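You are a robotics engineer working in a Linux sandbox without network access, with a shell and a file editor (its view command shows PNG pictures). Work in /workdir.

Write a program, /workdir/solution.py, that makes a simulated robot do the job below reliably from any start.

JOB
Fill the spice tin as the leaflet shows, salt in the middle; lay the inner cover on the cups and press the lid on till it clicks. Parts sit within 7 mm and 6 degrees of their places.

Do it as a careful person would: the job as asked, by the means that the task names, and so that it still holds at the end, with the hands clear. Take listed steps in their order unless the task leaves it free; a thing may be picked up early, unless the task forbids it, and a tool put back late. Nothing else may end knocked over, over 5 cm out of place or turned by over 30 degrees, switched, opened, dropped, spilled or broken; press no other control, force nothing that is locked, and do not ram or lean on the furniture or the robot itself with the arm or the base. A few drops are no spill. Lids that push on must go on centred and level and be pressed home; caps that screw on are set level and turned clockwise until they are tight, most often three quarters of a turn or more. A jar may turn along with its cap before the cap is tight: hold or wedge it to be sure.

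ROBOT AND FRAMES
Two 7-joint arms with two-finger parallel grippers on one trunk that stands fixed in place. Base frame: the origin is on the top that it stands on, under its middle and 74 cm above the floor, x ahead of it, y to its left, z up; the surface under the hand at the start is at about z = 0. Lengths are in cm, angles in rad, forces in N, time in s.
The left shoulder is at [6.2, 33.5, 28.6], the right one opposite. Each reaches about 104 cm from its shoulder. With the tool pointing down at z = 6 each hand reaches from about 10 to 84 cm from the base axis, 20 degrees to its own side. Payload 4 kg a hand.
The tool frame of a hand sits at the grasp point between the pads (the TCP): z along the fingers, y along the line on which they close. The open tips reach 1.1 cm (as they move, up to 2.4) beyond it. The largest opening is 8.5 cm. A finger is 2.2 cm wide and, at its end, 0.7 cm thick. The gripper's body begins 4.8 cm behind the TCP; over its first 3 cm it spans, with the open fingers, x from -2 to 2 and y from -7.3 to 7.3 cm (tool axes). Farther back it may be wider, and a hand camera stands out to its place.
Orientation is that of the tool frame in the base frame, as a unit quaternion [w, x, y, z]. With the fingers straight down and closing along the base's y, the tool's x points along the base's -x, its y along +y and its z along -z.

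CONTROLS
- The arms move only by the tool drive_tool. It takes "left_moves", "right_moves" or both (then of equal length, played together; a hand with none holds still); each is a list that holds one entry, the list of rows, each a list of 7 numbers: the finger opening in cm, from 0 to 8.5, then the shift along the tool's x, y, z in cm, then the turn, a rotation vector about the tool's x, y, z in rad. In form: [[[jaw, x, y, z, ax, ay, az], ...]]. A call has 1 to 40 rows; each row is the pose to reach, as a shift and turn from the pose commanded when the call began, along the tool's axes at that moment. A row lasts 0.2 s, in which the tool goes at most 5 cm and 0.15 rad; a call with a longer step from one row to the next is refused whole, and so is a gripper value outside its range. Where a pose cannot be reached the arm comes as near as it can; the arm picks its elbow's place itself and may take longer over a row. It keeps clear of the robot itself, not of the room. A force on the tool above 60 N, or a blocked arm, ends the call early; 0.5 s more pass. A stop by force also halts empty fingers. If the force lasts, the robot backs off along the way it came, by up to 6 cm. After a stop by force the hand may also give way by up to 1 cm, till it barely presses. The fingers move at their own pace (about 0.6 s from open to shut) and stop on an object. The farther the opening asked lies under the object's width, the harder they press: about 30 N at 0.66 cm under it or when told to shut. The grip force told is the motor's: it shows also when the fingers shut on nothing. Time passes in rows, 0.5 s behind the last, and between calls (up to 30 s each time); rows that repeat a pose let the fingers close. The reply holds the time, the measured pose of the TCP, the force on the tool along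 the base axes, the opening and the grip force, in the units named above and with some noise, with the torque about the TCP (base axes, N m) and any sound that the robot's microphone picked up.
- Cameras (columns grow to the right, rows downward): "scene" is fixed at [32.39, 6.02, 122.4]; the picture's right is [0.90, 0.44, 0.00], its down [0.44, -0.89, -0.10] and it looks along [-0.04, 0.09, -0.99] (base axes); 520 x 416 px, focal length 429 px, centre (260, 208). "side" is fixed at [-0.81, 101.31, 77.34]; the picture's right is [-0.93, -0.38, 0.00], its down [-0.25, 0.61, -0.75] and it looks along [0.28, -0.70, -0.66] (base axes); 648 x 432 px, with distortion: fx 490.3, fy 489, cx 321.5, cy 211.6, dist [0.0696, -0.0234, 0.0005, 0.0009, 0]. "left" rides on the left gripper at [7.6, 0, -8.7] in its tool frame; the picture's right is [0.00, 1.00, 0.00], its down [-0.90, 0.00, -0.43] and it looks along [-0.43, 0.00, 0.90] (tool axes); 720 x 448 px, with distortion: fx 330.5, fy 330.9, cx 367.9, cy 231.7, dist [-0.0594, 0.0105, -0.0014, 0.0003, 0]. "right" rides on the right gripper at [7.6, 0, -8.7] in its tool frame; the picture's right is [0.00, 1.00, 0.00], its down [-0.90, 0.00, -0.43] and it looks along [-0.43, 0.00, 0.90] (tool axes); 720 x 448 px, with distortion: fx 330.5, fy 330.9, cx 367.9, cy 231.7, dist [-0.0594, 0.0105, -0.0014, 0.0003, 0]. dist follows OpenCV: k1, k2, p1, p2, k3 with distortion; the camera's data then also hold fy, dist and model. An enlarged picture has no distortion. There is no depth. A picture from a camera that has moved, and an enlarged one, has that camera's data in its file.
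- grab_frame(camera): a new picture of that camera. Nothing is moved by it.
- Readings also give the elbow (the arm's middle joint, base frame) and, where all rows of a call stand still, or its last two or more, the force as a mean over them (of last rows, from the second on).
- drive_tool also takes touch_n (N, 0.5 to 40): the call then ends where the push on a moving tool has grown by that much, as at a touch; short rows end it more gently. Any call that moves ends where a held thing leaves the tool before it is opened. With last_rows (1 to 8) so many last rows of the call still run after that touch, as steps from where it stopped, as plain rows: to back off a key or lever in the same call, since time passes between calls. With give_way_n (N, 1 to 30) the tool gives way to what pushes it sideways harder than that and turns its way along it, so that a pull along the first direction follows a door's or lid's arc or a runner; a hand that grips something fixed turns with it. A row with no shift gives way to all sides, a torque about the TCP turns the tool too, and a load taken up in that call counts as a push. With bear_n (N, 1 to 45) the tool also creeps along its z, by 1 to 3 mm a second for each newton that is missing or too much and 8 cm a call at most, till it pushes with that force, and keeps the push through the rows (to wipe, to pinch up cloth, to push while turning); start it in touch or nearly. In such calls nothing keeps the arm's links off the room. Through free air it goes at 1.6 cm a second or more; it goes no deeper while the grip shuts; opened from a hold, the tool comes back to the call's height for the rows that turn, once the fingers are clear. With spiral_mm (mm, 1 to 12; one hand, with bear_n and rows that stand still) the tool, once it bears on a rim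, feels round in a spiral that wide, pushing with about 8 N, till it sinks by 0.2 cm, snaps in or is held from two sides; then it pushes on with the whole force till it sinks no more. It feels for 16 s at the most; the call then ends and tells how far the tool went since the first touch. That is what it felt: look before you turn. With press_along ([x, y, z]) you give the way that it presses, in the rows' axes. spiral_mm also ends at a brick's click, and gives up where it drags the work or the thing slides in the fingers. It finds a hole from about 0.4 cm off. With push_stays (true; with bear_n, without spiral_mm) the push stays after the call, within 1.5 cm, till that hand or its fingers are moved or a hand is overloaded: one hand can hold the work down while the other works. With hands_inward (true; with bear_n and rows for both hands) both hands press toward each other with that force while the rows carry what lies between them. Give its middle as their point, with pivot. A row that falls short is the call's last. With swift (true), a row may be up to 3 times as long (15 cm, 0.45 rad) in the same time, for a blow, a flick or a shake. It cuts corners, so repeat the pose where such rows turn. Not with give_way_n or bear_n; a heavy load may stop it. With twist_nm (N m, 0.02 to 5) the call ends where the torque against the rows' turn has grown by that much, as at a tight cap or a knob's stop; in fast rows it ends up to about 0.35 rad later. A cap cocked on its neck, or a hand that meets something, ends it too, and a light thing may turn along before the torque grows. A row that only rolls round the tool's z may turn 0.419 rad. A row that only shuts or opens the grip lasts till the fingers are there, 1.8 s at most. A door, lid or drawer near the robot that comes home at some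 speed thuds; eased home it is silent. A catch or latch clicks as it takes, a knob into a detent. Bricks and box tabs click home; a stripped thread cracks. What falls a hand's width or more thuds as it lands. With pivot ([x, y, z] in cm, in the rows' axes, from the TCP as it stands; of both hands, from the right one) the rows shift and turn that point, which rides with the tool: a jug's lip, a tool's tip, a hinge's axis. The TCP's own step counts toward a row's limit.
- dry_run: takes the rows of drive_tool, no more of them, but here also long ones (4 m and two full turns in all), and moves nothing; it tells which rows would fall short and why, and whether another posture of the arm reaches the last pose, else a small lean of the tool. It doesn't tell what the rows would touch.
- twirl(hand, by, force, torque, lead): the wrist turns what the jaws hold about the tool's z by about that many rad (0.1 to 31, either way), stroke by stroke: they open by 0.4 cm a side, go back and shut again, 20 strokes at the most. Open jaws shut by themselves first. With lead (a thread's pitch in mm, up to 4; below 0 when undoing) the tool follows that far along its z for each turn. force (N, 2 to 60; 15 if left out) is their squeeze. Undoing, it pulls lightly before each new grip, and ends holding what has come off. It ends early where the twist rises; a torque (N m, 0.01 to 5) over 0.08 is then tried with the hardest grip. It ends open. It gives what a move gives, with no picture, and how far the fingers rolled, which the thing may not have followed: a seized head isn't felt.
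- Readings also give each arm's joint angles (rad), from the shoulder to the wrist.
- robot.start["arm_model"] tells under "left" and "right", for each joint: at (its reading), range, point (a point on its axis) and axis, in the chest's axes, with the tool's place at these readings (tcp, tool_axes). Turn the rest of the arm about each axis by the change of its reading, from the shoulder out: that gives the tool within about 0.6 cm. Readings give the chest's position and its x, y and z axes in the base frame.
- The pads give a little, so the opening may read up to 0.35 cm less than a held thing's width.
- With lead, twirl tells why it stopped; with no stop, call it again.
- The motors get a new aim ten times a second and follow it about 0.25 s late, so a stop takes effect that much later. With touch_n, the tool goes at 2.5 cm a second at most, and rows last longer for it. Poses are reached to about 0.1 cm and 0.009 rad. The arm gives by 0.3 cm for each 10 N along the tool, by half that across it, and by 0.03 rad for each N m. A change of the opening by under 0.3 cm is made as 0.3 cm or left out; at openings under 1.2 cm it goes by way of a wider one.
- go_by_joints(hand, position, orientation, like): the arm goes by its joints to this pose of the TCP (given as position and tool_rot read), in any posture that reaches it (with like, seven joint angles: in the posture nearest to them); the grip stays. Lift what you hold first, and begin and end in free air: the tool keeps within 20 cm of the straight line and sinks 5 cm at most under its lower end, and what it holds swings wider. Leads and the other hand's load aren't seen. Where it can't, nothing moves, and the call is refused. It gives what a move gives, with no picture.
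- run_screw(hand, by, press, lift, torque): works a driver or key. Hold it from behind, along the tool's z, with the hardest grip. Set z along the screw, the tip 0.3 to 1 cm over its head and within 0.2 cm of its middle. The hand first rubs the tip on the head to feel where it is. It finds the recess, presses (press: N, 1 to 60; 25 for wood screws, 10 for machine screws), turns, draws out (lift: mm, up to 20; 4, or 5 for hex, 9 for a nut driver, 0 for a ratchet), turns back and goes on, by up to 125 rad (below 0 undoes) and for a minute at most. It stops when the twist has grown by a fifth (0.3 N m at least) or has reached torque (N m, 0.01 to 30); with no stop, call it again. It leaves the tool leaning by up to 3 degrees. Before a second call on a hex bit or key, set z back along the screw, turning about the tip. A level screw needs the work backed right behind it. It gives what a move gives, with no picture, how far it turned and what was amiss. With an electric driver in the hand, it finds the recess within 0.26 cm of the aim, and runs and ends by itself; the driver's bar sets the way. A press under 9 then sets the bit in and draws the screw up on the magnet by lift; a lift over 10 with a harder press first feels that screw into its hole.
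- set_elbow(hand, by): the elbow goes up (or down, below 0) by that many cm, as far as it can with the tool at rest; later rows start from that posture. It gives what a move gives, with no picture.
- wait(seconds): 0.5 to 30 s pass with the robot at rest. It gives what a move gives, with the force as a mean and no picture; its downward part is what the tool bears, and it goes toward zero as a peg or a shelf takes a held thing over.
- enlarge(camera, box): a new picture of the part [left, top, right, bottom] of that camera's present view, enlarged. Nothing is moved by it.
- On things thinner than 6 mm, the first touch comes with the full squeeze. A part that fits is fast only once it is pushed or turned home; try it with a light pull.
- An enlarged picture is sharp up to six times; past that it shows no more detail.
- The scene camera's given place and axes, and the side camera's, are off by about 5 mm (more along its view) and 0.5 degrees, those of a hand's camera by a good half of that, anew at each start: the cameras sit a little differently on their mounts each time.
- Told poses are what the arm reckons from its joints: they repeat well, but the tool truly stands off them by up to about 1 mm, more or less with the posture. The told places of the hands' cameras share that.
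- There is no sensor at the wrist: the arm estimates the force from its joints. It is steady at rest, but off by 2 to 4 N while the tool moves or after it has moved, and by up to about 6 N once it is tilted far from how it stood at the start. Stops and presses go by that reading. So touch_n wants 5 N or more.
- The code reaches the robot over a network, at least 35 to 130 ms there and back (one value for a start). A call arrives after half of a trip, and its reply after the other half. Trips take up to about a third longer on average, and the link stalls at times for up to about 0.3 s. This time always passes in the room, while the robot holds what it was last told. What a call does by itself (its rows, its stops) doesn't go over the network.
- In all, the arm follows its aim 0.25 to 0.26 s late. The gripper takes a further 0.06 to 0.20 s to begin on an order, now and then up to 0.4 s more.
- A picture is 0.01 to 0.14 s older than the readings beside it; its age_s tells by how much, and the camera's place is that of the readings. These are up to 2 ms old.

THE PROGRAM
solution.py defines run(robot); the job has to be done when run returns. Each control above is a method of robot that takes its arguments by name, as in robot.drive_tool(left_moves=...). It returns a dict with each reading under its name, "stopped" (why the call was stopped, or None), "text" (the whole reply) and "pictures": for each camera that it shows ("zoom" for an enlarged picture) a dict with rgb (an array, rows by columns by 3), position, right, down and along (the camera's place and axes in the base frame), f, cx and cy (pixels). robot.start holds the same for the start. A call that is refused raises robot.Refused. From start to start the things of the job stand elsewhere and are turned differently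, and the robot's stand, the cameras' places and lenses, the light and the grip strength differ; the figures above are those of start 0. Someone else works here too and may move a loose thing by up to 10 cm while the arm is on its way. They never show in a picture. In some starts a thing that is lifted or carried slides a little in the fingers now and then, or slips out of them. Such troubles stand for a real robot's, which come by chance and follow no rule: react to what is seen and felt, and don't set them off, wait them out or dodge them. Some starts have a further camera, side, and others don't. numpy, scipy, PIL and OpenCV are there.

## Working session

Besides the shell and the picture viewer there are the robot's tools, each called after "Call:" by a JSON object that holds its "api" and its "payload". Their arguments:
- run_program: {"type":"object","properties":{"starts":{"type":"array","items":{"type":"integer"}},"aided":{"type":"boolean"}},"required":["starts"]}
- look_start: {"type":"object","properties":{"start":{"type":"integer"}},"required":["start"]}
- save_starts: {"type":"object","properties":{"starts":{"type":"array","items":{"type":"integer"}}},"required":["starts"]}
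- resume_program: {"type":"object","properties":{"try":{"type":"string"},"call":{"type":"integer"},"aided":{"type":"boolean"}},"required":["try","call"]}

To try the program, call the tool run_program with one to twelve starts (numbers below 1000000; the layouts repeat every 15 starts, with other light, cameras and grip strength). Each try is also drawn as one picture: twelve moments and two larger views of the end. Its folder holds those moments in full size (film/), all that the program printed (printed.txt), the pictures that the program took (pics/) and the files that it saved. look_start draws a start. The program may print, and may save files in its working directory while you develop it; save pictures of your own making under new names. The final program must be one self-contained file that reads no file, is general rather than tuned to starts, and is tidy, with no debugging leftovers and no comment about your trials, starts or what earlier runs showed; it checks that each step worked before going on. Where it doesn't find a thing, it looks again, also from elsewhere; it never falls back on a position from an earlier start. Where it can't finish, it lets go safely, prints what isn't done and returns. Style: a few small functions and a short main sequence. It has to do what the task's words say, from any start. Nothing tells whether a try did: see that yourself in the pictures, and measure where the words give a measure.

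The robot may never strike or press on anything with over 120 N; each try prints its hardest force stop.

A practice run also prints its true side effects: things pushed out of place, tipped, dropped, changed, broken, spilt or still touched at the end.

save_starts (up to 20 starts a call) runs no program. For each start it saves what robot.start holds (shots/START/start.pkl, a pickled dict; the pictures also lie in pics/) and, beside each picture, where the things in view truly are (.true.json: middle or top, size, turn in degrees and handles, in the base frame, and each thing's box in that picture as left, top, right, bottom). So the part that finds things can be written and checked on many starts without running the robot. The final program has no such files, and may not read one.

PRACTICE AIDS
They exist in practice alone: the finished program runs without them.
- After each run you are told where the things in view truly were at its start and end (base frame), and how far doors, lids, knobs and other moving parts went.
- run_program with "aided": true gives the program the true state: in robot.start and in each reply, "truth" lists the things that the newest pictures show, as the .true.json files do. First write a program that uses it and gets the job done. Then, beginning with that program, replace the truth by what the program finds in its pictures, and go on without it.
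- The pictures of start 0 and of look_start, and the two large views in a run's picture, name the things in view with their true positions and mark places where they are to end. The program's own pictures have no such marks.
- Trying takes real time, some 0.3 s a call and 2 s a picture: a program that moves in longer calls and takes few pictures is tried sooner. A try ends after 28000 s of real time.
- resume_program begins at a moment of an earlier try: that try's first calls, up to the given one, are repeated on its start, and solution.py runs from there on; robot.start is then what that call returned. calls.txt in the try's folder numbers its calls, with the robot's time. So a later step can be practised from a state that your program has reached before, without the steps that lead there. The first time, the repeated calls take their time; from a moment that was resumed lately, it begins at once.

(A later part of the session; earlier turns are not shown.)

```bash
cd /workdir; sed -n 1,520p dev/main.py
```

```text
"""Fill the spice tin as the leaflet shows, lay the inner cover on the cups and press the lid home.

Lengths are in cm and angles in rad. A pose of a hand is [x, y, z, heading, lean]: the place of the
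TCP, the way that the camera side of the hand faces, and how far the wrist leans toward that side.
"""
import itertools
from collections import namedtuple
from contextlib import suppress

import cv2
import numpy as np
from scipy.ndimage import gaussian_filter1d, maximum_filter1d
from scipy.optimize import least_squares
from scipy.spatial.transform import Rotation

RING = ["coriander", "chilli", "turmeric", "cumin", "fennel", "mustard"]  # clockwise, chilli at the back
CUPS = RING + ["salt"]
PARTS = CUPS + ["cover", "lid"]
COLOURS = {"coriander": (153, 131, 90), "chilli": (117, 49, 43), "turmeric": (178, 126, 52),
           "cumin": (107, 71, 50), "fennel": (91, 112, 55), "mustard": (42, 39, 37), "salt": (183, 180, 170)}

# Outer size, the round edge that the cameras measure, where the pads hold it, its height in the tin.
Shape = namedtuple("Shape", "radius height edge_radius edge_z hold_z hold_width seat_z")
CUP = Shape(2.85, 4.5, 2.71, 4.5, 3.9, 5.7, 0.4)
TIN = Shape(9.15, 7.4, 8.99, 7.4, None, None, None)
COVER = Shape(8.7, 1.9, 8.65, 0.35, 1.4, 1.85, 4.9)
LID = Shape(9.6, 3.8, 9.25, 1.6, 3.0, 2.75, 6.35)
SHAPES = {**dict.fromkeys(CUPS, CUP), "tin": TIN, "cover": COVER, "lid": LID}
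LEAFLET_HALF_WIDTH, LEAFLET_DEPTH, LEAFLET_HEIGHT = 21.0, 19.3, 26.5

RING_RADIUS = 6.0
CRUISE, LOOK, PARK = 14.5, 17.0, 20.0  # heights of the TCP; at CRUISE a load clears the tin's rim
CUP_RELEASE = 7.1  # height of the TCP at which the finger tips are just above the other cups' rims
PAD, TIPS, WRIST = 1.4, 2.35, 31.0  # from the TCP on to the pads' hold and the shut tips, and back to the wrist
UPPER_ARM, FOREARM = 42.0, 31.4
LEANS = np.array([0, 0.2, 0.35, 0.5, 0.6, -0.2, -0.35])
UP = np.array([0, 0, 1])
ATTEMPTS = 16
RANDOM = np.random.default_rng()


class Trouble(Exception):
    """A step did not work out, but may at another attempt."""


class Hopeless(Exception):
    """The job can't be finished."""


# ---------------------------------------------------------------- geometry

def unit(a):
    return np.stack([np.cos(a), np.sin(a)], -1)


def angle(v):
    return np.arctan2(v[..., 1], v[..., 0])


def norm(v):
    return np.linalg.norm(v, axis=-1)


def direction(v):
    return v / (norm(v)[..., None] + 1e-12)


def wrap(a):
    return (a + np.pi) % (2 * np.pi) - np.pi


def turns(count):
    return np.arange(count) * 2 * np.pi / count


def lattice(*ticks):
    return np.stack(np.meshgrid(*ticks, indexing="ij"), -1)


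def combinations(*ticks):
    return lattice(*ticks).reshape(-1, len(ticks))


def join(xy, *rest):
    """Append coordinates to points, broadcasting them."""
    return np.stack(np.broadcast_arrays(xy[..., 0], xy[..., 1], *rest), -1).astype(float)


def shortfall(value, wanted):
    return np.maximum(wanted - value, 0)


def axes(poses):
    """The tool's axes, as the columns of a matrix for each pose."""
    angles = join(poses[..., 3:], np.pi).reshape(-1, 3)
    return Rotation.from_euler("ZYX", angles).as_matrix().reshape(poses.shape[:-1] + (3, 3))


def at_height(poses, z):
    return join(poses, z, poses[..., 3], poses[..., 4])


def above(poses):
    return at_height(poses, np.maximum(poses[..., 2], CRUISE))


def holding(xy, z, heading, lean):
    """Poses that have the pads' hold at xy and z."""
    return join(xy + PAD * np.sin(lean)[..., None] * unit(heading), z + PAD * np.cos(lean), heading, lean)


def gap_to_cylinder(points, xy, radius, top, hollow=False):
    out = norm(points[..., :2] - xy) - radius
    return np.hypot(out if hollow else np.maximum(out, 0), np.maximum(points[..., 2] - top, 0))


# ---------------------------------------------------------------- vision: things that stand level

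def project(pic, points):
    """The columns and rows at which a picture shows points."""
    ray = points - pic["position"]
    depth = np.maximum(ray @ pic["along"], 1e-3)
    x, y = ray @ pic["right"] / depth, ray @ pic["down"] / depth
    k1, k2, p1, p2, k3 = pic.get("dist", np.zeros(5))
    r2 = np.minimum(x * x + y * y, 4)
    gain = 1 + r2 * (k1 + r2 * (k2 + r2 * k3))
    u = pic["f"] * (x * gain + 2 * p1 * x * y + p2 * (r2 + 2 * x * x)) + pic["cx"]
    v = pic.get("fy", pic["f"]) * (y * gain + 2 * p2 * x * y + p1 * (r2 + 2 * y * y)) + pic["cy"]
    return u.astype(np.float32), v.astype(np.float32)


def log_colours(rgb):
    return np.log(np.float32(rgb) + 20)


def sample(pic, points):
    """Log colours that a picture shows at a 2-D array of points; NaN outside the picture."""
    return cv2.remap(log_colours(pic["rgb"]), *project(pic, points), cv2.INTER_LINEAR, borderValue=(np.nan,) * 3)


def facing(pic, points, axis):
    """Frames round an axis, as rows: across the line of sight, away from the camera, along the axis toward it."""
    view = pic["position"] - points
    side = direction(np.cross(axis, view))
    return np.stack([side, np.cross(axis, side), axis * np.sign((axis * view).sum(-1, keepdims=True))], -2)


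def view_grid(pic, cell):
    """Points that cover the part of the table that a picture shows."""
    height = pic["position"][2]
    ticks = np.arange(-min(1.3 * height, 75), min(1.3 * height, 75), cell)
    return (pic["position"] - height / pic["along"][2] * pic["along"])[:2] + lattice(ticks, ticks)


def slopes(pic, grid, z):
    """Gradients, as complex numbers, of blueness, greenness and brightness in a level plane."""
    red, green, blue = cv2.split(cv2.GaussianBlur(sample(pic, join(grid, z)), (0, 0), 0.8))
    along_x, along_y = np.gradient([blue - red, green - red, 0.2 * (red + green + blue)], axis=(1, 2))
    return np.nan_to_num(along_x + 1j * along_y)


def ring_scores(pic, grid, shape):
    """How far round each grid point an edge of this shape runs, and how far it is bluer outside."""
    def correlate(field, kernel):
        return sum(cv2.filter2D(np.float32(part(field)), -1, np.float32(part(kernel))) for part in (np.real, np.imag))
    cell = grid[1, 0, 0] - grid[0, 0, 0]
    reach = int(shape.edge_radius / cell) + 2
    offsets = lattice(*[np.arange(-reach, reach + 1) * cell] * 2)
    ring = np.maximum(1.2 * cell - np.abs(norm(offsets) - shape.edge_radius), 0)
    ring, outward = ring / ring.sum(), np.exp(1j * angle(offsets))
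    slope = slopes(pic, grid, shape.edge_z)
    roundness = correlate((slope ** 2).sum(0) / ((np.abs(slope) ** 2).sum(0) + 0.04 ** 2), ring * outward ** 2)
    return roundness, correlate(slope[0] / np.hypot(np.abs(slope[0]), 0.06), ring * outward)


def spice_at(pic, mouth, axis=UP):
    """The spice whose colour shows in a cup's mouth, or None."""
    def tone(colour):
        return np.r_[np.diff(colour), 0.25 * np.mean(colour)]
    disc = np.linspace(0.5, 2.1, 5)[:, None, None] * unit(turns(24))
    colours = sample(pic, mouth + disc @ facing(pic, mouth, axis)[:2]).reshape(-1, 3)
    seen = tone(colours[np.argsort(colours.sum(1))][40:108].mean(0))
    misfit = {name: norm(seen - tone(log_colours(colour))) for name, colour in COLOURS.items()}
    name = min(misfit, key=misfit.get)
    return name if misfit[name] < 0.25 else None


def identify(pic, shape, xy):
    """Name the round thing at a place. Only the lid has a black middle."""
    if shape is CUP:
        return spice_at(pic, join(xy, CUP.edge_z))
    rings = join(xy + [[[0.6]], [[4.5]]] * unit(turns(24)), shape.edge_z)
    middle, around = np.median(sample(pic, rings)[..., 1], axis=1)
    names = {LID: "lid"} if middle < min(around - 0.4, np.log(110)) else {TIN: "tin", COVER: "cover"}
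    return names.get(shape)


def detect(pic, tin=None):
    """Names and rough places of the things on the blue table and of cups in the tin, clearest last."""
    grid, found = view_grid(pic, 0.25), []
    for shape, needed in ((CUP, 0.68), (TIN, 0.55), (COVER, 0.55), (LID, 0.55)):
        roundness, bluer = ring_scores(pic, grid, shape)
        if shape is CUP and tin is not None:
            bluer[norm(grid - tin) < TIN.radius - CUP.radius + 0.5] = 1
        score = np.minimum(roundness, bluer)
        peaks = (score > needed) & (score == cv2.dilate(score, np.ones((25, 25))))
        found += [(s, identify(pic, shape, xy), xy) for s, xy in zip(score[peaks], grid[peaks])]
    return [(name, xy) for _, name, xy in sorted(found, key=lambda f: f[0]) if name]


def edge_strength(pic, shape, xy, z, spokes, radii):
    """Along spokes round a place: the bright line of a thin rim, or the step at a disc's edge."""
    colours = sample(pic, join(xy + spokes[:, None] * radii[:, None], z))
    blur = max(0.05, norm(np.r_[xy, z] - pic["position"]) / pic["f"]) / (radii[1] - radii[0])
    if shape in (CUP, TIN):
        strength = -blur ** 2 * gaussian_filter1d(colours.min(-1), blur, order=2, mode="nearest")
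    else:
        strength = 0.4 * blur * norm(gaussian_filter1d(colours, blur, axis=1, order=1, mode="nearest"))
    return np.nan_to_num(strength)


def fit_circle(pic, shape, xy, z, reaches=(0.9, 0.15)):
    """Centre and radius of the shape's edge near a place, at height z, and the share of it that shows."""
    spokes, step, radius = unit(turns(120)), 0.025, shape.edge_radius
    each = np.arange(len(spokes))
    for reach in reaches:
        radii = radius + np.arange(-2 * reach - 0.4, 2 * reach + 0.4, step)
        strength = edge_strength(pic, shape, xy, z, spokes, radii)
        votes = np.tanh(strength / 0.06)
        shifts = reach * combinations(*[np.linspace(-1, 1, 21)] * 2, np.linspace(-0.4, 0.4, 9))
        ahead = shifts[:, :2] @ spokes.T
        meets = ahead + np.sqrt((radius + shifts[:, 2:]) ** 2 - norm(shifts[:, :2])[:, None] ** 2 + ahead ** 2)
        widened = maximum_filter1d(votes, 1 + 2 * int(reach / 40 / step))
        best = widened[each, np.rint((meets - radii[0]) / step).astype(int)].sum(1).argmax()
        peak = np.where(np.abs(radii - meets[best, :, None]) < 0.1, strength, -np.inf).argmax(1)
        points, weights = xy + spokes * radii[peak, None], votes[each, peak].clip(0)
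        xy, radius = xy + shifts[best, :2], radius + shifts[best, 2]
    fit = least_squares(lambda c: weights * (norm(points - c[:2]) - c[2]), np.r_[xy, radius],
                        loss="cauchy", f_scale=0.03).x
    return fit[:2], fit[2], np.mean(weights * (np.abs(norm(points - fit[:2]) - fit[2]) < 0.05))


def measure(pic, shape, xy, foot=0.0, needed=0.35):
    """The exact place of a level thing near xy with its foot at that height, or None if it is not there."""
    centre, radius, share = fit_circle(pic, shape, xy, foot + shape.edge_z)
    return centre if share > needed and abs(radius - shape.edge_radius) < 0.2 else None


def find_leaflet(pics):
    """The middle of the leaflet's lower edge and the way from there to its back, as [x, y, angle]."""
    across, up = np.linspace(-0.9, 0.9, 12), np.linspace(0.05, 0.7, 6)
    border = np.array([(u, 0, 0, -1) for u in across] + [(side, v, side, 0) for side in (-1, 1) for v in up])
    slant = np.hypot(LEAFLET_DEPTH, LEAFLET_HEIGHT)

    def whiteness(pic, guesses, margin):
        u = border[:, :1] * LEAFLET_HALF_WIDTH + margin * border[:, 2:3]
        v = border[:, 1:2] + margin * border[:, 3:] / slant
        xy = guesses[:, None, :2] + u * unit(guesses[:, 2:] + np.pi / 2) + v * LEAFLET_DEPTH * unit(guesses[:, 2:])
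        return sample(pic, join(xy, np.maximum(v[:, 0], 0) * LEAFLET_HEIGHT)).min(-1)

    polar = combinations(np.arange(-2, 2, 0.05), np.arange(21, 85, 3), np.arange(-1, 1.1, 0.17))
    guesses = join(polar[:, 1:2] * unit(polar[:, 0]), polar[:, 0] + polar[:, 2])
    steps = combinations(*[np.linspace(-1, 1, 5)] * 3) * [0.8, 0.8, 0.04]
    for margin in (3, 1.6, 0.9, 0.6):
        contrast = [whiteness(pic, guesses, -margin) - whiteness(pic, guesses, margin) for pic in pics]
        best = guesses[np.argsort(-np.nansum(np.tanh(3 * np.array(contrast)), (0, 2)))[:100]]
        guesses = (best[:, None] + margin * steps).reshape(-1, 3)
    return best[0]


def square_to_table(pic, way):
    """The direction along the table's edges that is nearest to a given one."""
    slope = slopes(pic, view_grid(pic, 0.5), 0)[0]
    offsets = wrap(4 * (np.angle(slope) - way)) / 4
    votes, bounds = np.histogram(offsets, 180, (-np.pi / 4, np.pi / 4), weights=np.abs(slope) ** 2)
    votes = gaussian_filter1d(votes, 2, mode="wrap") * (np.abs(bounds[1:]) < 0.3)
    return way + bounds[votes.argmax():][:2].mean()


# ---------------------------------------------------------------- vision: things that have fallen
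# A lie is [x, y, z, axis]: the point half way between a thing's foot and its edge, and its axis.

def edge_field(pic):
    """For each pixel, the doubled direction of the edge there, as long as that edge is clear."""
    down, right = np.gradient(cv2.GaussianBlur(log_colours(pic["rgb"]), (0, 0), 1), axis=(0, 1))
    slope = down - 1j * right
    field = (slope ** 2).sum(-1) / ((np.abs(slope) ** 2).sum(-1) + 0.02 ** 2)
    return np.float32(np.dstack([field.real, field.imag]))


def outline_match(pic, field, shape, lies):
    """How well edges run along the near end, the flanks and the far end of a thing in each lie."""
    half = shape.edge_z / 2
    flank = join(np.array([shape.radius, 0]), np.linspace(half, -half, 2 + int(14 * half / shape.radius))[1:-1])
    near, far = join(shape.edge_radius * unit(turns(28)), half), join(shape.radius * unit(-turns(26)[:14]), -half)
    outline = np.vstack([near, flank, far, -flank]) @ facing(pic, lies[:, :3], lies[:, 3:])
    u, v = project(pic, lies[:, None, :3] + outline)
    way = unit(2 * np.arctan2(np.gradient(v, axis=1), np.gradient(u, axis=1)))
    return (cv2.remap(field, u, v, cv2.INTER_LINEAR) * way).sum(-1).mean(1)


def fit_lie(pics, shape, xy, vacant):
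    """The lie near xy that all pictures bear out best, of those that `vacant` allows, and how well."""
    def resting(axis):
        return shape.edge_z / 2 * np.abs(axis[:, 2]) + shape.radius * norm(axis[:, :2])
    count, fields, scale = 30000, [edge_field(pic) for pic in pics], np.repeat([1, 1 / shape.radius], 3)
    tilt = RANDOM.uniform(0, 2.4 if shape is CUP else 0.9, count).clip(0, np.pi / 2)
    axis = join(np.sin(tilt)[:, None] * unit(RANDOM.uniform(0, 2 * np.pi, count)), np.cos(tilt))
    lies = np.c_[xy + RANDOM.uniform(-13, 13, (count, 2)), resting(axis) + RANDOM.uniform(-8, 8, count).clip(0), axis]
    for blur in (0.5, 0.4, 0.3, 0.22, 0.16, 0.11, 0.08, 0.05):
        lies[:, 3:] = direction(lies[:, 3:]) * np.copysign(1, lies[:, 5:])
        score = np.mean([outline_match(pic, cv2.GaussianBlur(field, (0, 0), 13 * blur), shape, lies)
                         for pic, field in zip(pics, fields)], 0)
        score[(lies[:, 2] < resting(lies[:, 3:]) - 0.4) | ~vacant(lies[:, :3])] = -1
        ranked = lies[np.argsort(-score)]
        unlike = np.sort(np.unique(ranked // (4 * blur * scale), axis=0, return_index=True)[1])
        kept = ranked[unlike[:int(2000 * blur)], None]
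        lies = kept + blur * scale * np.linspace(0, 1.2, 30)[:, None] * RANDOM.normal(size=(len(kept), 30, 6))
        lies = lies.reshape(-1, 6)
    return ranked[0], score.max()


def mouth_of(pics, name, lie):
    """The way that a fallen cup's mouth points, or None if its spice shows at neither end."""
    def views(axis):
        mouth = lie[:3] + CUP.edge_z / 2 * axis
        return sum(direction(pic["position"] - mouth) @ axis > 0.35 and spice_at(pic, mouth, axis) == name
                   for pic in pics)
    axis = max((lie[3:], -lie[3:]), key=views)
    return axis if views(axis) else None


# ---------------------------------------------------------------- the room and the hands

class Room:
    """The robot's last readings, and where the things were last seen."""

    def __init__(self, robot):
        self.robot, self.readings = robot, dict(robot.start)
        self.hands = [Hand(self, "right"), Hand(self, "left")]
        pics = [robot.start["pictures"][camera] for camera in ("scene", "right", "left")]
        self.leaflet = find_leaflet(pics)
        self.back = square_to_table(pics[0], self.leaflet[2])
        self.at, self.lost, self.fallen, self.free_spots = {}, set(SHAPES), {}, None
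        self.clicked = self.stirred = False
        for pic in pics:
            self.note(pic)

    def call(self, control, **arguments):
        try:
            reply = getattr(self.robot, control)(**arguments)
        except self.robot.Refused as refusal:
            raise Trouble(f"{control} was refused: {refusal}") from refusal
        self.readings.update(reply)
        return reply

    def overview(self):
        return self.note(self.call("grab_frame", camera="scene")["pictures"]["scene"])

    def note(self, pic):
        """What a picture shows, but for the leaflet's drawings and what is held; follow moves on the table."""
        seen = {}
        for name, xy in detect(pic, self.at.get("tin")):
            sight = np.linspace(pic["position"], np.r_[xy, SHAPES[name].edge_z], 60)
            if self.gap_to_leaflet(sight).min() > 0 and all(hand.load != name for hand in self.hands):
                seen[name] = xy
        for name in sorted(seen, key="tin".__ne__):
            if name in self.lost:
                news = name not in self.at or name == "tin"  # anything else may have fallen, and needs a closer look
            else:
                moved = not self.in_tin(name) and norm(seen[name] - self.at[name]) > 2
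                news = moved and measure(pic, SHAPES[name], seen[name]) is not None
            if news:
                self.put(name, seen[name])
        return seen

    def put(self, name, xy):
        if name == "tin":
            for inside in filter(self.in_tin, self.at):
                self.at[inside] = self.at[inside] + xy - self.at["tin"]
        self.at[name] = xy
        self.lost.discard(name)

    def over_tin(self, xy):
        return "tin" in self.at and norm(xy - self.at["tin"]) < TIN.radius - 1

    def in_tin(self, name):
        return name != "tin" and self.over_tin(self.at[name])

    def foot(self, name):
        return SHAPES[name].seat_z if self.in_tin(name) else 0

    def in_place(self, name):
        error = norm(self.at[name] - self.at["tin"] - self.slot(name))
        return name not in self.lost and error < (0.35 if name in RING else 0.45)

    def slot(self, name):
        """The way from the tin's middle to a thing's place in the leaflet."""
        return RING_RADIUS * unit(self.back + (1 - RING.index(name)) * np.pi / 3) if name in RING else np.zeros(2)

    def seat(self, name):
        """Where to set a thing into the tin; a cup gives way a little to the other cups."""
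        spots = self.slot(name) + combinations(*[np.linspace(-0.4, 0.4, 33)] * 2)
        cost = norm(spots - self.slot(name)) ** 2 + 50 * shortfall(RING_RADIUS, norm(spots)) ** 2
        for other in filter(self.in_tin, CUPS if name in CUPS else []):
            if other != name:
                cost += 10 * shortfall(norm(self.at["tin"] + spots - self.at[other]), RING_RADIUS) ** 2
        return self.at["tin"] + spots[cost.argmin()]

    def vacant(self, name, middles):
        """Whether a fallen thing can have its middle there, so that no look-alike is taken for it."""
        shape, free = SHAPES[name], self.gap_to_leaflet(middles) > 2
        for other, xy in self.at.items():
            if other != name and other not in self.lost and (other in CUPS) == (name in CUPS):
                edge = np.r_[xy, self.foot(other) + SHAPES[other].edge_z]
                free &= norm(middles + shape.edge_z / 2 * UP - edge) > (4.5 if shape is CUP else 0.9)
        return free

    def gap_to_leaflet(self, points):
        offset, z = points[..., :2] - self.leaflet[:2], points[..., 2]
        behind, aside = offset @ unit(self.leaflet[2]), offset @ unit(self.leaflet[2] + np.pi / 2)
        over_face = (z * LEAFLET_DEPTH - behind * LEAFLET_HEIGHT) / np.hypot(LEAFLET_DEPTH, LEAFLET_HEIGHT)
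        return np.max([over_face, np.abs(aside) - LEAFLET_HALF_WIDTH, z - LEAFLET_HEIGHT], 0)

    def gap_to_wall(self, points):
        return LEAFLET_DEPTH + 3 - (points[..., :2] - self.leaflet[:2]) @ unit(self.back)

    def gap_to_fixtures(self, points):
        """Distance to the leaflet, the wall behind it, the robot's mast and its arms' pedestals."""
        posts = [((0, 0), 5, 10), ((-5, 0), 4, 11), ((0, 0), 3, 200)] + [(h.shoulder[:2], 5, 34) for h in self.hands]
        return np.min([self.gap_to_wall(points), self.gap_to_leaflet(points)] +
                      [gap_to_cylinder(points, *post) for post in posts], 0)

    def gap_to_things(self, points, but):
        return np.min([gap_to_cylinder(points - self.foot(name) * UP, xy, *SHAPES[name][:2], hollow=name == "tin")
                       for name, xy in self.at.items() if name != but], 0)


class Hand:
    """One arm with its gripper and camera."""

    def __init__(self, room, side):
        self.room, self.side = room, side
        first_joint = room.robot.start["arm_model"][side]["point"][0]
        self.shoulder = np.r_[first_joint[:2], 0] + room.readings["chest position"]
        self.jaw, self.camera_shift, self.parked, self.setbacks = 8.5, np.zeros(3), False, 0
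        # What is held, where its foot is in the tool frame, and the pads' height and the lean that set it down.
        self.load = self.load_offset = self.load_rest = None

    def read(self, key):
        return np.array(self.room.readings[f"{self.side}_{key}"])

    def rotation(self):
        return Rotation.from_quat(np.roll(self.read("tool_rot"), -1))

    def pose(self):
        return np.r_[self.read("position"), self.rotation().as_euler("ZYX")[:2]]

    def other(self):
        return next(hand for hand in self.room.hands if hand is not self)

    def picture(self):
        pic = self.room.call("grab_frame", camera=self.side)["pictures"][self.side]
        return {**pic, "position": pic["position"] + self.rotation().apply(self.camera_shift)}

    def wrist(self, poses):
        return poses[..., :3] - WRIST * axes(poses)[..., 2] - self.shoulder

    def twist(self, poses):
        return wrap(poses[..., 3] - angle(self.wrist(poses)))

    def slack(self, poses):
        """About how many cm the arm is from its limits, from turning over, the mast, the other arm and the wall."""
        wrist, twist = self.wrist(poses), np.abs(self.twist(poses))
        span, out = norm(wrist), norm(wrist[..., :2])
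        spread = np.arccos(np.clip((UPPER_ARM ** 2 + span ** 2 - FOREARM ** 2) / (2 * UPPER_ARM * span), -1, 1))
        nearest = np.clip(-wrist[..., :2] @ self.shoulder[:2] / out ** 2, 0, 1)[..., None] * wrist[..., :2]
        swing = np.minimum(6 + 9 * twist + 25 * np.abs(poses[..., 4]), 28)  # of the elbow, to either side
        elbow = self.room.gap_to_wall(self.shoulder + wrist / 2) - swing * np.abs(np.sin(angle(wrist) - self.room.back))
        return np.min([span - 25.3, 72 - span, 10 * (2.75 - twist), 10 * (2.7 - np.abs(angle(wrist))),
                       40 * (np.arctan2(out, wrist[..., 2]) - spread), norm(self.shoulder[:2] + nearest) - 8.5,
                       norm(wrist + self.shoulder - self.other().shoulder) - 16, elbow - 8], 0)

    def clearance(self, poses, jaw, but=None):
        """Room round the hand and its load, taken as balls; the loose things count if `but` is given."""
        half = [(0.7, jaw / 2 + 0.35, 1.4, 0.6), (-0.7, jaw / 2 + 0.35, 1.4, 0.6), (0, jaw / 2 + 1, -1.5, 1.3),
                (0, 5.3, -5.5, 2.2), (5, 2.5, -17, 3)]
        balls = np.array(half + [(x, -y, z, r) for x, y, z, r in half] +
                         [(0, 0, -8, 4), (8.3, 0, -10, 2.5), (0, 0, -16, 4.7), (0, 0, -23, 4.7), (0, 0, -WRIST, 4.7)])
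        points = poses[..., None, :3] + np.einsum("...ij,bj->...bi", axes(poses), balls[:, :3])
        gap = np.where(points[..., 2] > balls[:, 3] + 0.3, self.room.gap_to_fixtures(points), 0)
        if but:
            gap = np.minimum(gap, self.room.gap_to_things(points, but))
        gap = (gap - balls[:, 3]).min(-1)
        if self.load:
            shape = SHAPES[self.load]
            edge = join(poses[..., None, :2] + shape.radius * unit(turns(12)), poses[..., 2:3] - shape.hold_z - PAD)
            gap = np.minimum(gap, self.room.gap_to_fixtures(edge).min(-1) - 0.5)
        return gap

    def strain(self, poses, jaw, but=None):
        """A cost for working at each pose; infinite where the hand can't be there or above it."""
        slack = np.minimum(self.slack(poses), self.slack(above(poses)))
        gap = np.minimum(self.clearance(poses, jaw, but), self.clearance(above(poses), jaw))
        cost = 2 * shortfall(gap, 3) + shortfall(slack, 3) + 0.03 * norm(self.wrist(poses))
        cost += 0.5 * np.abs(self.twist(poses)) + 12 * np.abs(poses[..., 4])
        return np.where((slack > 0) & (gap > 0.2), cost, np.inf)

    def route(self, goal):
        """A path to above the goal: an arc round the shoulder, bent to keep clear of everything."""
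        ends = above(np.array([self.pose(), goal]))
        wrists = self.wrist(ends)
        t = np.linspace(0, 1, 25)[:, None]
        arc = np.c_[1 - t, t] @ np.c_[angle(wrists), norm(wrists[:, :2]), ends[:, 2], self.twist(ends), ends[:, 4]]
        bends, best = np.c_[3 * t * (1 - t) ** 2, 3 * t ** 2 * (1 - t)], np.zeros((2, 5))
        for spread in (1, 1, 0.6, 0.4, 0.25, 0.15):
            changes = RANDOM.normal(size=(150, 2, 5)) * [0.5, 25, 12, 2, 0]
            tries = best + np.linspace(0, spread, 150)[:, None, None] * changes
            azimuth, out, z, twist, lean = np.moveaxis(arc + bends @ tries, -1, 0)
            wrist = self.shoulder[:2] + out[..., None] * unit(azimuth)
```

```bash
cd /workdir; sed -n 520,1010p dev/main.py
```

```text
            wrist = self.shoulder[:2] + out[..., None] * unit(azimuth)
            tcp = wrist - WRIST * np.sin(lean)[..., None] * unit(azimuth + twist)
            paths = above(join(tcp, z, azimuth + twist, lean))
            gap = np.minimum(self.clearance(paths, self.jaw), norm(tcp - self.other().pose()[:2]) - 16)
            risk = shortfall(gap, 5) ** 2 + 30 * shortfall(gap, 1) + 10 * shortfall(self.slack(paths), 1) ** 2
            choice = (norm(np.diff(paths, axis=1) * [1, 1, 2, 5, 0]).sum(1) + risk.sum(1)).argmin()
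            best = tries[choice]
        return paths[choice] if gap[choice].min() > min(0.2, gap[choice, 0] - 0.1) else None

    def rows(self, path):
        back = self.rotation().inv()
        turn = (back * Rotation.from_matrix(axes(path))).as_rotvec()
        for previous, this in zip(turn, turn[1:]):
            if norm(this - previous) > np.pi:  # past half a circle, keep turning the same way round
                this *= 1 - 2 * np.pi / norm(this)
        return np.c_[np.full(len(path), self.jaw), back.apply(path[:, :3] - self.read("position")), turn].tolist()

    def drive(self, rows, **options):
        """Play rows and tell whether they were stopped; a load that has left the fingers is Trouble."""
        reply = self.room.call("drive_tool", **{f"{self.side}_moves": [rows]}, **options)
        sounds = "".join(line for line in reply["text"].splitlines() if line.startswith("heard"))
        self.room.clicked |= self.load == "lid" and ("snap" in sounds or "click" in sounds)
        slipped = "left the tool" in (reply["stopped"] or "")
        if self.load and (slipped or self.read("grip_width") < SHAPES[self.load].hold_width - 0.5):
            name, self.load = self.load, None
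            self.room.at[name], self.room.stirred = self.pose()[:2], True
            self.room.lost.add(name)
            raise Trouble(f"the {name} is not in the fingers")
        return bool(reply["stopped"])

    def set_jaw(self, jaw):
        self.jaw = jaw
        self.drive([[jaw, 0, 0, 0, 0, 0, 0]] * 3)

    def follow(self, path, pace, **options):
        """Go through poses at so many cm a row, easing in and out; tell whether the last was reached."""
        path = np.vstack([self.pose(), path])
        path[:, 3] = np.unwrap(path[:, 3])
        steps = np.diff(path, axis=0)
        rows_to = np.r_[0, np.cumsum(np.maximum(norm(steps[:, :3]) / pace, norm(steps[:, 3:]) / 0.12) + 1e-6)]
        calls = int(np.ceil(max(rows_to[-1] / 36, norm(steps[:, 3:]).sum() / 2.6)))
        speed = np.r_[0.3, 0.7, np.ones(int(rows_to[-1] / calls)), 0.7, 0.3]
        self.parked = False
        for call in range(calls):
            marks = (call + np.cumsum(speed) / speed.sum()) * rows_to[-1] / calls
            if self.drive(self.rows(np.stack([np.interp(marks, rows_to, part) for part in path.T], 1)), **options):
                return False
        return norm(self.pose()[:3] - path[-1, :3]) < 1.2

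    def move(self, path, pace):
        if not self.follow(path, pace):
            self.setbacks += 1
            raise Trouble(f"the {self.side} hand did not get where it was sent")

    def feel_down(self, path, pace, enough):
        """Sink along a path until a touch; tell whether that was low enough. An early touch is tried again."""
        for _ in range(2):
            self.follow(path, pace, touch_n=6)
            if self.pose()[2] < enough:
                return True
        return False

    def rise(self, height=CRUISE):
        if self.pose()[2] < height - 0.5:
            self.move(at_height(self.pose(), height), 2)

    def raise_elbow(self):
        """Bring the elbow back over the line from shoulder to wrist, where the planning takes it to be."""
        aside = unit(angle(self.wrist(self.pose())) + np.pi / 2)
        if abs((self.read("elbow") - self.shoulder)[:2] @ aside) > 12:
            self.room.call("set_elbow", hand=self.side, by=30)

    def in_reach(self, path):
        return "every row is in reach" in self.room.call("dry_run", **{f"{self.side}_moves": [self.rows(path)]})["text"]

    def travel(self, poses, costs):
        """Go above the cheapest pose that the arm can get to, and return that pose."""
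        self.rise()
        self.raise_elbow()
        poses, costs = poses.reshape(-1, 5), costs.flatten()
        for _ in range(min(12, np.isfinite(costs).sum())):
            goal, costs[costs.argmin()] = poses[costs.argmin()], np.inf
            path = self.route(goal)
            if path is not None and self.in_reach(np.vstack([path, goal])):
                self.move(path, 3.5)
                return goal
            costs += shortfall(norm(self.wrist(poses) - self.wrist(goal)), 10)  # then try something unlike it
        self.setbacks += 1
        raise Trouble(f"the {self.side} hand finds no way")

    def go_above(self, poses, costs):
        self.other().park()
        return self.travel(poses, costs)

    def park(self):
        """Stand off to the side, away from the tin and the other arm."""
        if not self.parked:
            azimuth, out = combinations(np.arange(-2.6, 2.6, 0.1), [28, 36]).T
            poses = join(self.shoulder[:2] + out[:, None] * unit(azimuth), PARK, azimuth, 0)
            away = np.minimum(norm(poses[:, :2] - self.room.at.get("tin", self.room.leaflet[:2])), 50)
            away += np.minimum(norm(poses[:, :2] - self.other().shoulder[:2]), 70)
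            cramped = shortfall(self.clearance(poses, self.jaw), 6)
            self.travel(poses, self.strain(poses, self.jaw) + 3 * np.abs(azimuth) + 3 * cramped - 0.5 * away)
            self.parked = True


def cheapest(options):
    """The best of several (hand, poses, costs); a hand that has been held up counts for less."""
    hand, poses, costs = min(options, key=lambda option: option[2].min() + 10 * option[0].setbacks)
    if np.isinf(costs.min()):
        raise Trouble("neither hand gets there")
    return hand, poses, costs


def hand_at_work(room):
    return min(room.hands, key=lambda hand: hand.parked + 2 * hand.setbacks)


# ---------------------------------------------------------------- looking

def confirm(room, pic, name, xy):
    """Measure a thing that should stand level near xy, on the table or in its seat; tell whether it does."""
    shape = SHAPES[name]
    foot = shape.seat_z if name != "tin" and room.over_tin(xy) else 0
    xy = measure(pic, shape, xy, foot, 0.5 if foot else 0.35)
    loose_lid = name == "lid" and foot and not room.clicked
    if xy is None or loose_lid or (shape is CUP and spice_at(pic, join(xy, foot + CUP.edge_z)) != name):
        room.lost.add(name)
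    else:
        room.put(name, xy)
    return name not in room.lost


def locate(room, pic, name):
    """The exact place of a thing; it is Trouble if it is no longer where it was."""
    was = room.at[name]
    if not confirm(room, pic, name, room.note(pic).get(name, was)) or norm(room.at[name] - was) > 2.2:
        raise Trouble(f"the {name} is not where it was")
    return room.at[name]


def look_at(room, xy, way, distance):
    """A picture of a place from that far off in that direction, or from as near to there as a hand gets."""
    poses = join(xy + (distance - np.arange(0, 17, 4))[:, None, None] * unit(turns(24)), LOOK, turns(24), 0)
    miss = norm(poses[..., :2] - xy - distance * unit(way)) + 10 * np.abs(wrap(turns(24) - way))
    hand, poses, costs = cheapest([(hand, poses, hand.strain(poses, 8.5) + miss + 15 * hand.parked)
                                   for hand in room.hands])
    hand.jaw = 8.5
    hand.go_above(poses, costs)
    return hand.picture()


def search_at(room, name, xy):
    """Look round a place for a thing that stands level, and failing that for one that has fallen."""
    shape, pics, may_have_fallen = SHAPES[name], [], name in room.at and name != "tin"
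    for way in hand_at_work(room).pose()[3] + turns(3 if may_have_fallen else 1):
        pics.append(look_at(room, xy, way, 5))
        guess = room.note(pics[-1]).get(name, xy)
        if name not in room.lost or confirm(room, pics[-1], name, guess):
            return
    if not may_have_fallen:
        return
    lie, match = fit_lie(pics, shape, xy, lambda middles: room.vacant(name, middles))
    if match < 0.42:
        return
    pics += [look_at(room, lie[:2], way, 10 if shape is CUP else 3) for way in angle(lie[3:]) + turns(2)]
    if lie[5] > 0.99 and any(confirm(room, pic, name, lie[:2]) for pic in pics):
        return
    lie, match = fit_lie(pics, shape, lie[:2], lambda middles: room.vacant(name, middles))
    top = mouth_of(pics, name, lie) if shape is CUP else lie[3:]
    if match > (0.65 if shape is not CUP else 0.52 if top is None else 0.45):
        room.fallen[name] = lie, top


def find(room, name):
    """Make sure that a thing's place is known, looking for it ever farther from where it was."""
    last, visited = room.at.get(name, room.at.get("tin", np.array([30, 0]))), []
    places = sorted(last + combinations(*[np.arange(-32, 33, 16)] * 2), key=lambda xy: norm(xy - last))
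    while name in room.lost and name not in room.fallen:
        if not places:
            raise Hopeless(f"the {name} is nowhere to be seen")
        hint = room.overview().get(name)
        visited.append(hint if hint is not None and all(norm(hint - xy) > 5 for xy in visited) else places.pop(0))
        with suppress(Trouble):
            search_at(room, name, visited[-1])


def look_into_tin(hand, twist=0.0):
    """A picture of the whole tin from above its middle."""
    find(hand.room, "tin")
    poses = join(hand.room.at["tin"], LOOK, turns(24), 0)
    hand.jaw = 8.5
    hand.go_above(poses, hand.strain(poses, 8.5) + 5 * np.abs(hand.twist(poses) - twist))
    return hand.picture()


def calibrate(hand):
    """Work out how the camera sits on the hand, from three looks at the tin with the hand turned between."""
    room, terms, misses = hand.room, [], []
    for twist in (np.pi / 2, 0, -np.pi / 2):
        pic = look_into_tin(hand, twist)
        centre, radius, share = fit_circle(pic, TIN, room.at["tin"], TIN.edge_z, (2.2, 0.5, 0.15))
        if share < 0.5:
            room.lost.add("tin")
            raise Trouble("the tin is not where it was")
        rim = pic["position"] + (np.r_[centre, TIN.edge_z] - pic["position"]) * TIN.edge_radius / radius
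        terms += [np.c_[hand.rotation().as_matrix(), -np.eye(3, 2)]]
        misses += [TIN.edge_z * UP - rim]
    terms, misses = np.vstack(terms), np.concatenate(misses)
    shift, tin = np.split(np.linalg.lstsq(terms, misses, rcond=None)[0], [3])
    if np.abs(terms @ np.r_[shift, tin] - misses).max() > 0.2:
        raise Trouble("the looks at the tin disagree")
    hand.camera_shift += shift
    room.put("tin", tin)


def inspect(hand):
    """Measure the tin and the top layer of what lies in it."""
    room, pic = hand.room, look_into_tin(hand)
    layers = [list(filter(room.in_tin, layer)) for layer in (["lid"], ["cover"], CUPS)]
    if not room.in_tin("lid"):
        locate(room, pic, "tin")
    seen = {} if room.in_tin("cover") else room.note(pic)
    for name in next(filter(None, layers), []):
        confirm(room, pic, name, seen.get(name, room.at[name]))
    room.stirred = False


def check_load(hand, pic):
    """Where the held thing's foot is in the tool frame; it is Trouble if that has slid in the fingers."""
    expected = hand.pose()[:3] + hand.rotation().apply(hand.load_offset)
    xy = measure(pic, SHAPES[hand.load], expected[:2], expected[2])
    if xy is None or norm(xy - expected[:2]) > 0.25:
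        raise Trouble(f"the {hand.load} has slid in the fingers")
    return hand.rotation().inv().apply(np.r_[xy, expected[2]] - hand.pose()[:3])


# ---------------------------------------------------------------- handling

def seat_poses(room, name, lean):
    """Poses that set a thing into the tin; beside a ring cup the fingers fit only along the wall."""
    shape, headings = SHAPES[name], angle(room.slot(name)) + turns(2) if name in RING else turns(24)
    poses = holding(room.at["tin"] + room.slot(name), shape.seat_z + shape.hold_z, headings, lean)
    return at_height(poses, CUP_RELEASE) if shape is CUP else poses


def delivers(hand, name, lean):
    """Whether the hand can set the thing into the tin when it holds it with that lean."""
    poses = seat_poses(hand.room, name, lean)
    return (lean == 0 or name not in CUPS) and np.isfinite(hand.strain(poses, SHAPES[name].hold_width)).any()


def grips(hand, name, xy, leans):
    """Poses that take a thing at xy, and their costs; a grip that can't go on into the tin costs more."""
    shape = SHAPES[name]
    poses = holding(xy[..., None, None, :], shape.hold_z, turns(24), leans[:, None])
    detour = np.array([[0 if delivers(hand, name, lean) else 15] for lean in leans])
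    return poses, hand.strain(poses, shape.hold_width + 1.8, name) + detour


def reach_down(hand, name, pose):
    if not hand.follow(np.array([at_height(pose, pose[2] + 1.5), pose]), 1.5, touch_n=8):
        if hand.pose()[2] > pose[2] + 0.3:
            raise Trouble(f"something is in the way of the grip on the {name}")


def take_hold(hand, name, pad_z, lean):
    """Shut the fingers on a thing and tell whether they found it no wider than it should be."""
    hand.load, hand.load_rest = name, (pad_z, lean)
    hand.set_jaw(SHAPES[name].hold_width - 1)
    return hand.read("grip_width") < SHAPES[name].hold_width + 0.4


def let_go(hand, xy):
    name, hand.load = hand.load, None
    hand.set_jaw(SHAPES[name].hold_width + 0.55)
    hand.room.put(name, xy)
    hand.rise()


def pick_up(hand, name, poses, costs):
    room, shape = hand.room, SHAPES[name]
    hand.jaw = shape.hold_width + 1.8
    heading, lean = hand.go_above(poses, costs)[3:]
    for height in (3.5, 0):
        reach_down(hand, name, holding(locate(room, hand.picture(), name), shape.hold_z + height, heading, lean))
    held = take_hold(hand, name, shape.hold_z, lean)
    xy = measure(hand.picture(), shape, room.at[name])
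    if not held or xy is None or norm(xy - room.at[name]) > 0.5:
        let_go(hand, room.at[name])
        raise Trouble(f"the grip on the {name} is not right")
    hand.load_offset = hand.rotation().inv().apply(np.r_[xy, 0] - hand.pose()[:3])
    hand.rise()
    hand.load_offset = check_load(hand, hand.picture())


def set_down(hand):
    """Put the load on a free spot of the table from which a hand can take it into the tin."""
    room, name, shape = hand.room, hand.load, SHAPES[hand.load]
    spots = join(room.free_spots[norm(room.free_spots - room.at["tin"]) > TIN.radius], 0)
    free = np.minimum(room.gap_to_things(spots, name), room.gap_to_fixtures(spots)) - shape.radius
    spots, free = spots[free > 1.5, :2], free[free > 1.5]
    onward = [grips(other, name, spots, LEANS[:1])[1].min((1, 2)) + 10 * other.setbacks for other in room.hands]
    costs = 0.2 * norm(spots - hand.pose()[:2]) + 2 * shortfall(free, 6) + 2 * np.min(onward, 0).clip(0, 40)
    poses = holding(spots[:, None], hand.load_rest[0], turns(12), hand.load_rest[1])
    pose = hand.go_above(poses, hand.strain(poses, shape.hold_width + 1, name) + costs[:, None])
    hand.move(at_height(pose, pose[2] + 2.5), 2)
    hand.feel_down(at_height(pose, pose[2] - 1), 0.25, pose[2] + 0.4)
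    let_go(hand, pose[:2] - PAD * np.sin(pose[4]) * unit(pose[3]))


def press_home(hand):
    """Push the held lid straight down, harder each time, and tell whether it clicked."""
    for force in (25, 35, 45):
        if not hand.room.clicked:
            hand.follow(hand.pose() - [0, 0, 3.4, 0, 0], 0.1, touch_n=force)
    return hand.room.clicked


def set_into_tin(hand):
    """Lower the load to its seat and let go of it there."""
    room, name, shape = hand.room, hand.load, SHAPES[hand.load]
    poses = seat_poses(room, name, hand.load_rest[1])
    pose = hand.go_above(poses, hand.strain(poses, hand.jaw))
    pic, room.stirred = hand.picture(), True
    check_load(hand, pic)
    if shape is CUP:
        locate(room, pic, "tin")
    elif norm(room.at["tin"] - room.note(pic).get("tin", room.at["tin"])) > 2:
        raise Trouble("the tin has moved")
    seat, offset = room.seat(name), hand.rotation().apply(hand.load_offset)
    pose[:2] = seat - offset[:2]
    rim, seated = TIN.height - offset[2], shape.seat_z - offset[2]
    if shape is CUP:
        off_wall = pose - np.r_[0.05 * room.slot(name), 0, 0, 0]
        path = np.array([at_height(off_wall, rim + 0.5), at_height(off_wall, rim - 1), at_height(pose, rim - 1.5)])
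        arrived = hand.feel_down(path, 0.5, rim - 1.2) and hand.feel_down(pose, 0.3, pose[2] + 0.35)
    else:
        hand.move(at_height(pose, rim + 0.8), 1)
        hand.move(at_height(pose, rim + 0.5), 0.1)
        arrived = hand.feel_down(at_height(pose, seated + 0.25), 0.2, seated + 0.45) and (
            press_home(hand) if shape is LID else hand.feel_down(at_height(pose, seated - 0.5), 0.08, seated + 0.12))
    if not arrived:
        raise Trouble(f"the {name} caught on its way in")
    let_go(hand, seat)


def fetch(room, name):
    """Take a thing from the table into the tin, or to where it can be taken on from."""
    hand, poses, costs = cheapest([(hand, *grips(hand, name, room.at[name], LEANS)) for hand in room.hands])
    if name not in CUPS:  # it will hide the tin from this hand's camera
        inspect(hand)
        if not all(map(room.in_place, PARTS[:PARTS.index(name)])):
            return
    pick_up(hand, name, poses, costs)
    (set_into_tin if delivers(hand, name, hand.load_rest[1]) else set_down)(hand)


def reseat(room, name):
    """Take a cup that stands wrongly in the tin by the inside of its rim, and set it in its place."""
    outward = np.array([room.at[name] - room.at["tin"], room.slot(name)])
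    headings = np.where(norm(outward) > 2, angle(outward), angle(max(outward, key=norm)))
    headings[1] = headings[0] + wrap(2 * (headings[1] - headings[0])) / 2
    poses = join(room.at["tin"] + outward, CUP.seat_z + CUP.height - 0.6 + TIPS, headings + turns(2)[:, None], 0)
    hand, starts, costs = cheapest([(hand, poses[:, 0], hand.strain(poses, 4.6).sum(1) + 5 * hand.parked)
                                    for hand in room.hands])
    hand.jaw, room.stirred = 1.5, True
    start = hand.go_above(starts, costs)
    goal, lift = poses[norm(starts - start).argmin(), 1], 0.2 if norm(outward[1] - outward[0]) < 1 else 5.5
    hand.move(at_height(start, start[2] + 2), 2)
    if not hand.feel_down(start, 0.3, start[2] + 0.3):
        raise Trouble(f"the fingers do not get into the {name}")
    hand.set_jaw(4.6)
    hand.move(at_height(np.array([start, goal]), start[2] + lift), min(lift, 1))
    hand.feel_down(goal, 0.3, goal[2] + 0.3)
    hand.set_jaw(2.8)
    room.put(name, goal[:2])
    hand.rise()


def righting_grips(shape, lie, top):
    """Poses that take a fallen thing, how each would set it down, and what that costs.

    `top` is the way that its upper end points; a cup whose mouth was not seen is laid on its side.
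    """
    axis = lie[3:] if top is None else top
    holds = [shape.hold_z - 0.5, 2.0] if shape is CUP else [shape.hold_z]
    hold, heading, lean = combinations(holds, angle(axis) + turns(24), np.linspace(-0.8, 0.8, 17)).T
    pads = lie[:3] + (hold - shape.edge_z / 2)[:, None] * axis
    pitch, roll = np.arctan2(unit(heading) @ axis[:2], axis[2]), unit(heading + np.pi / 2) @ axis[:2]
    level = lean - pitch + (np.copysign(np.pi / 2, pitch) if top is None else 0)
    rest_lean = level.clip(-1.1, 0.8)
    tilt = np.abs(level - rest_lean)  # what is left for the thing to settle by itself
    rest_z = np.where(top is None, shape.radius, hold * np.cos(tilt) + shape.radius * np.sin(tilt))
    costs = 60 * np.abs(roll) + 15 * np.abs(level) + 20 * tilt + RANDOM.uniform(0, 3, len(lean))
    costs[(np.abs(roll) > 0.45) | (tilt > 0.5)] = np.inf
    return holding(pads[:, :2], pads[:, 2], heading, lean), np.c_[rest_z, rest_lean], costs


def rescue(room, name):
    """Take a thing that has fallen askew, turn it level in the air and set it down on the table."""
    shape, (lie, top) = SHAPES[name], room.fallen.pop(name)
    if room.clicked:
        raise Hopeless("the lid clicked, but is not seen in its place")
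    poses, rests, costs = righting_grips(shape, lie, top)
    jaw, room.at[name], room.stirred = shape.hold_width + 1.6, lie[:2], True
    hand, poses, costs = cheapest([
        (hand, poses, costs + hand.strain(poses, jaw) + 30 * shortfall(hand.clearance(poses, jaw, name), 0.6))
        for hand in room.hands])
    hand.jaw = jaw
    pose = hand.go_above(poses, costs)
    reach_down(hand, name, pose)
    if take_hold(hand, name, *rests[norm(poses - pose).argmin()]):
        hand.rise(CRUISE + shape.radius * norm(lie[3:5]))
        set_down(hand)
    else:
        let_go(hand, lie[:2])
    room.lost.add(name)


# ---------------------------------------------------------------- the job

def free_hands(room):
    """Set down what is held and lift the hands clear."""
    for hand in room.hands:
        if hand.load:
            set_down(hand)
        hand.rise()


def persist(room, step, *arguments):
    """Do a step; after a mishap, get the hands free and begin it again from what is seen then."""
    for hand in room.hands:
        hand.setbacks = 0
    for _ in range(ATTEMPTS):
        try:
            free_hands(room)
            return step(*arguments)
        except Trouble as trouble:
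            reason = trouble
    raise Hopeless(reason)


def survey(room):
    """Find every thing, and the stretch of table between them."""
    for hand in room.hands:
        hand.park()
        room.note(hand.picture())
    room.overview()
    for name in ["tin"] + PARTS:
        find(room, name)
    pairs = np.array(list(itertools.combinations(room.at.values(), 2)))
    room.free_spots = np.unique(np.linspace(pairs[:, 0], pairs[:, 1], 12).reshape(-1, 2).round(), axis=0)


def assemble(room, names):
    """Work until the camera has shown all of these parts in their places."""
    for _ in range(ATTEMPTS):
        lost = [name for name in names if name in room.lost]
        wrong = [name for name in names if not room.in_place(name)]
        if lost:
            find(room, lost[-1])
            if lost[-1] in room.fallen:
                rescue(room, lost[-1])
        elif room.stirred:
            inspect(hand_at_work(room))
        elif not wrong:
            return
        elif not room.in_tin(wrong[0]):
            fetch(room, wrong[0])
        elif wrong[0] in CUPS:
            reseat(room, wrong[0])
        else:
            room.lost.add(wrong[0])
    raise Hopeless("the parts do not stay in their places")


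def run(robot):
    room, done = Room(robot), 0
    try:
        persist(room, survey, room)
        for hand in room.hands:
            persist(room, calibrate, hand)
        while done < len(PARTS):
            persist(room, assemble, room, PARTS[:done + 1])
            done += 1
    except Hopeless as reason:
        print(f"Not in place: {', '.join(PARTS[done:])} ({reason}).")
    for hand in room.hands:
        with suppress(Hopeless):
            persist(room, hand.park)
```

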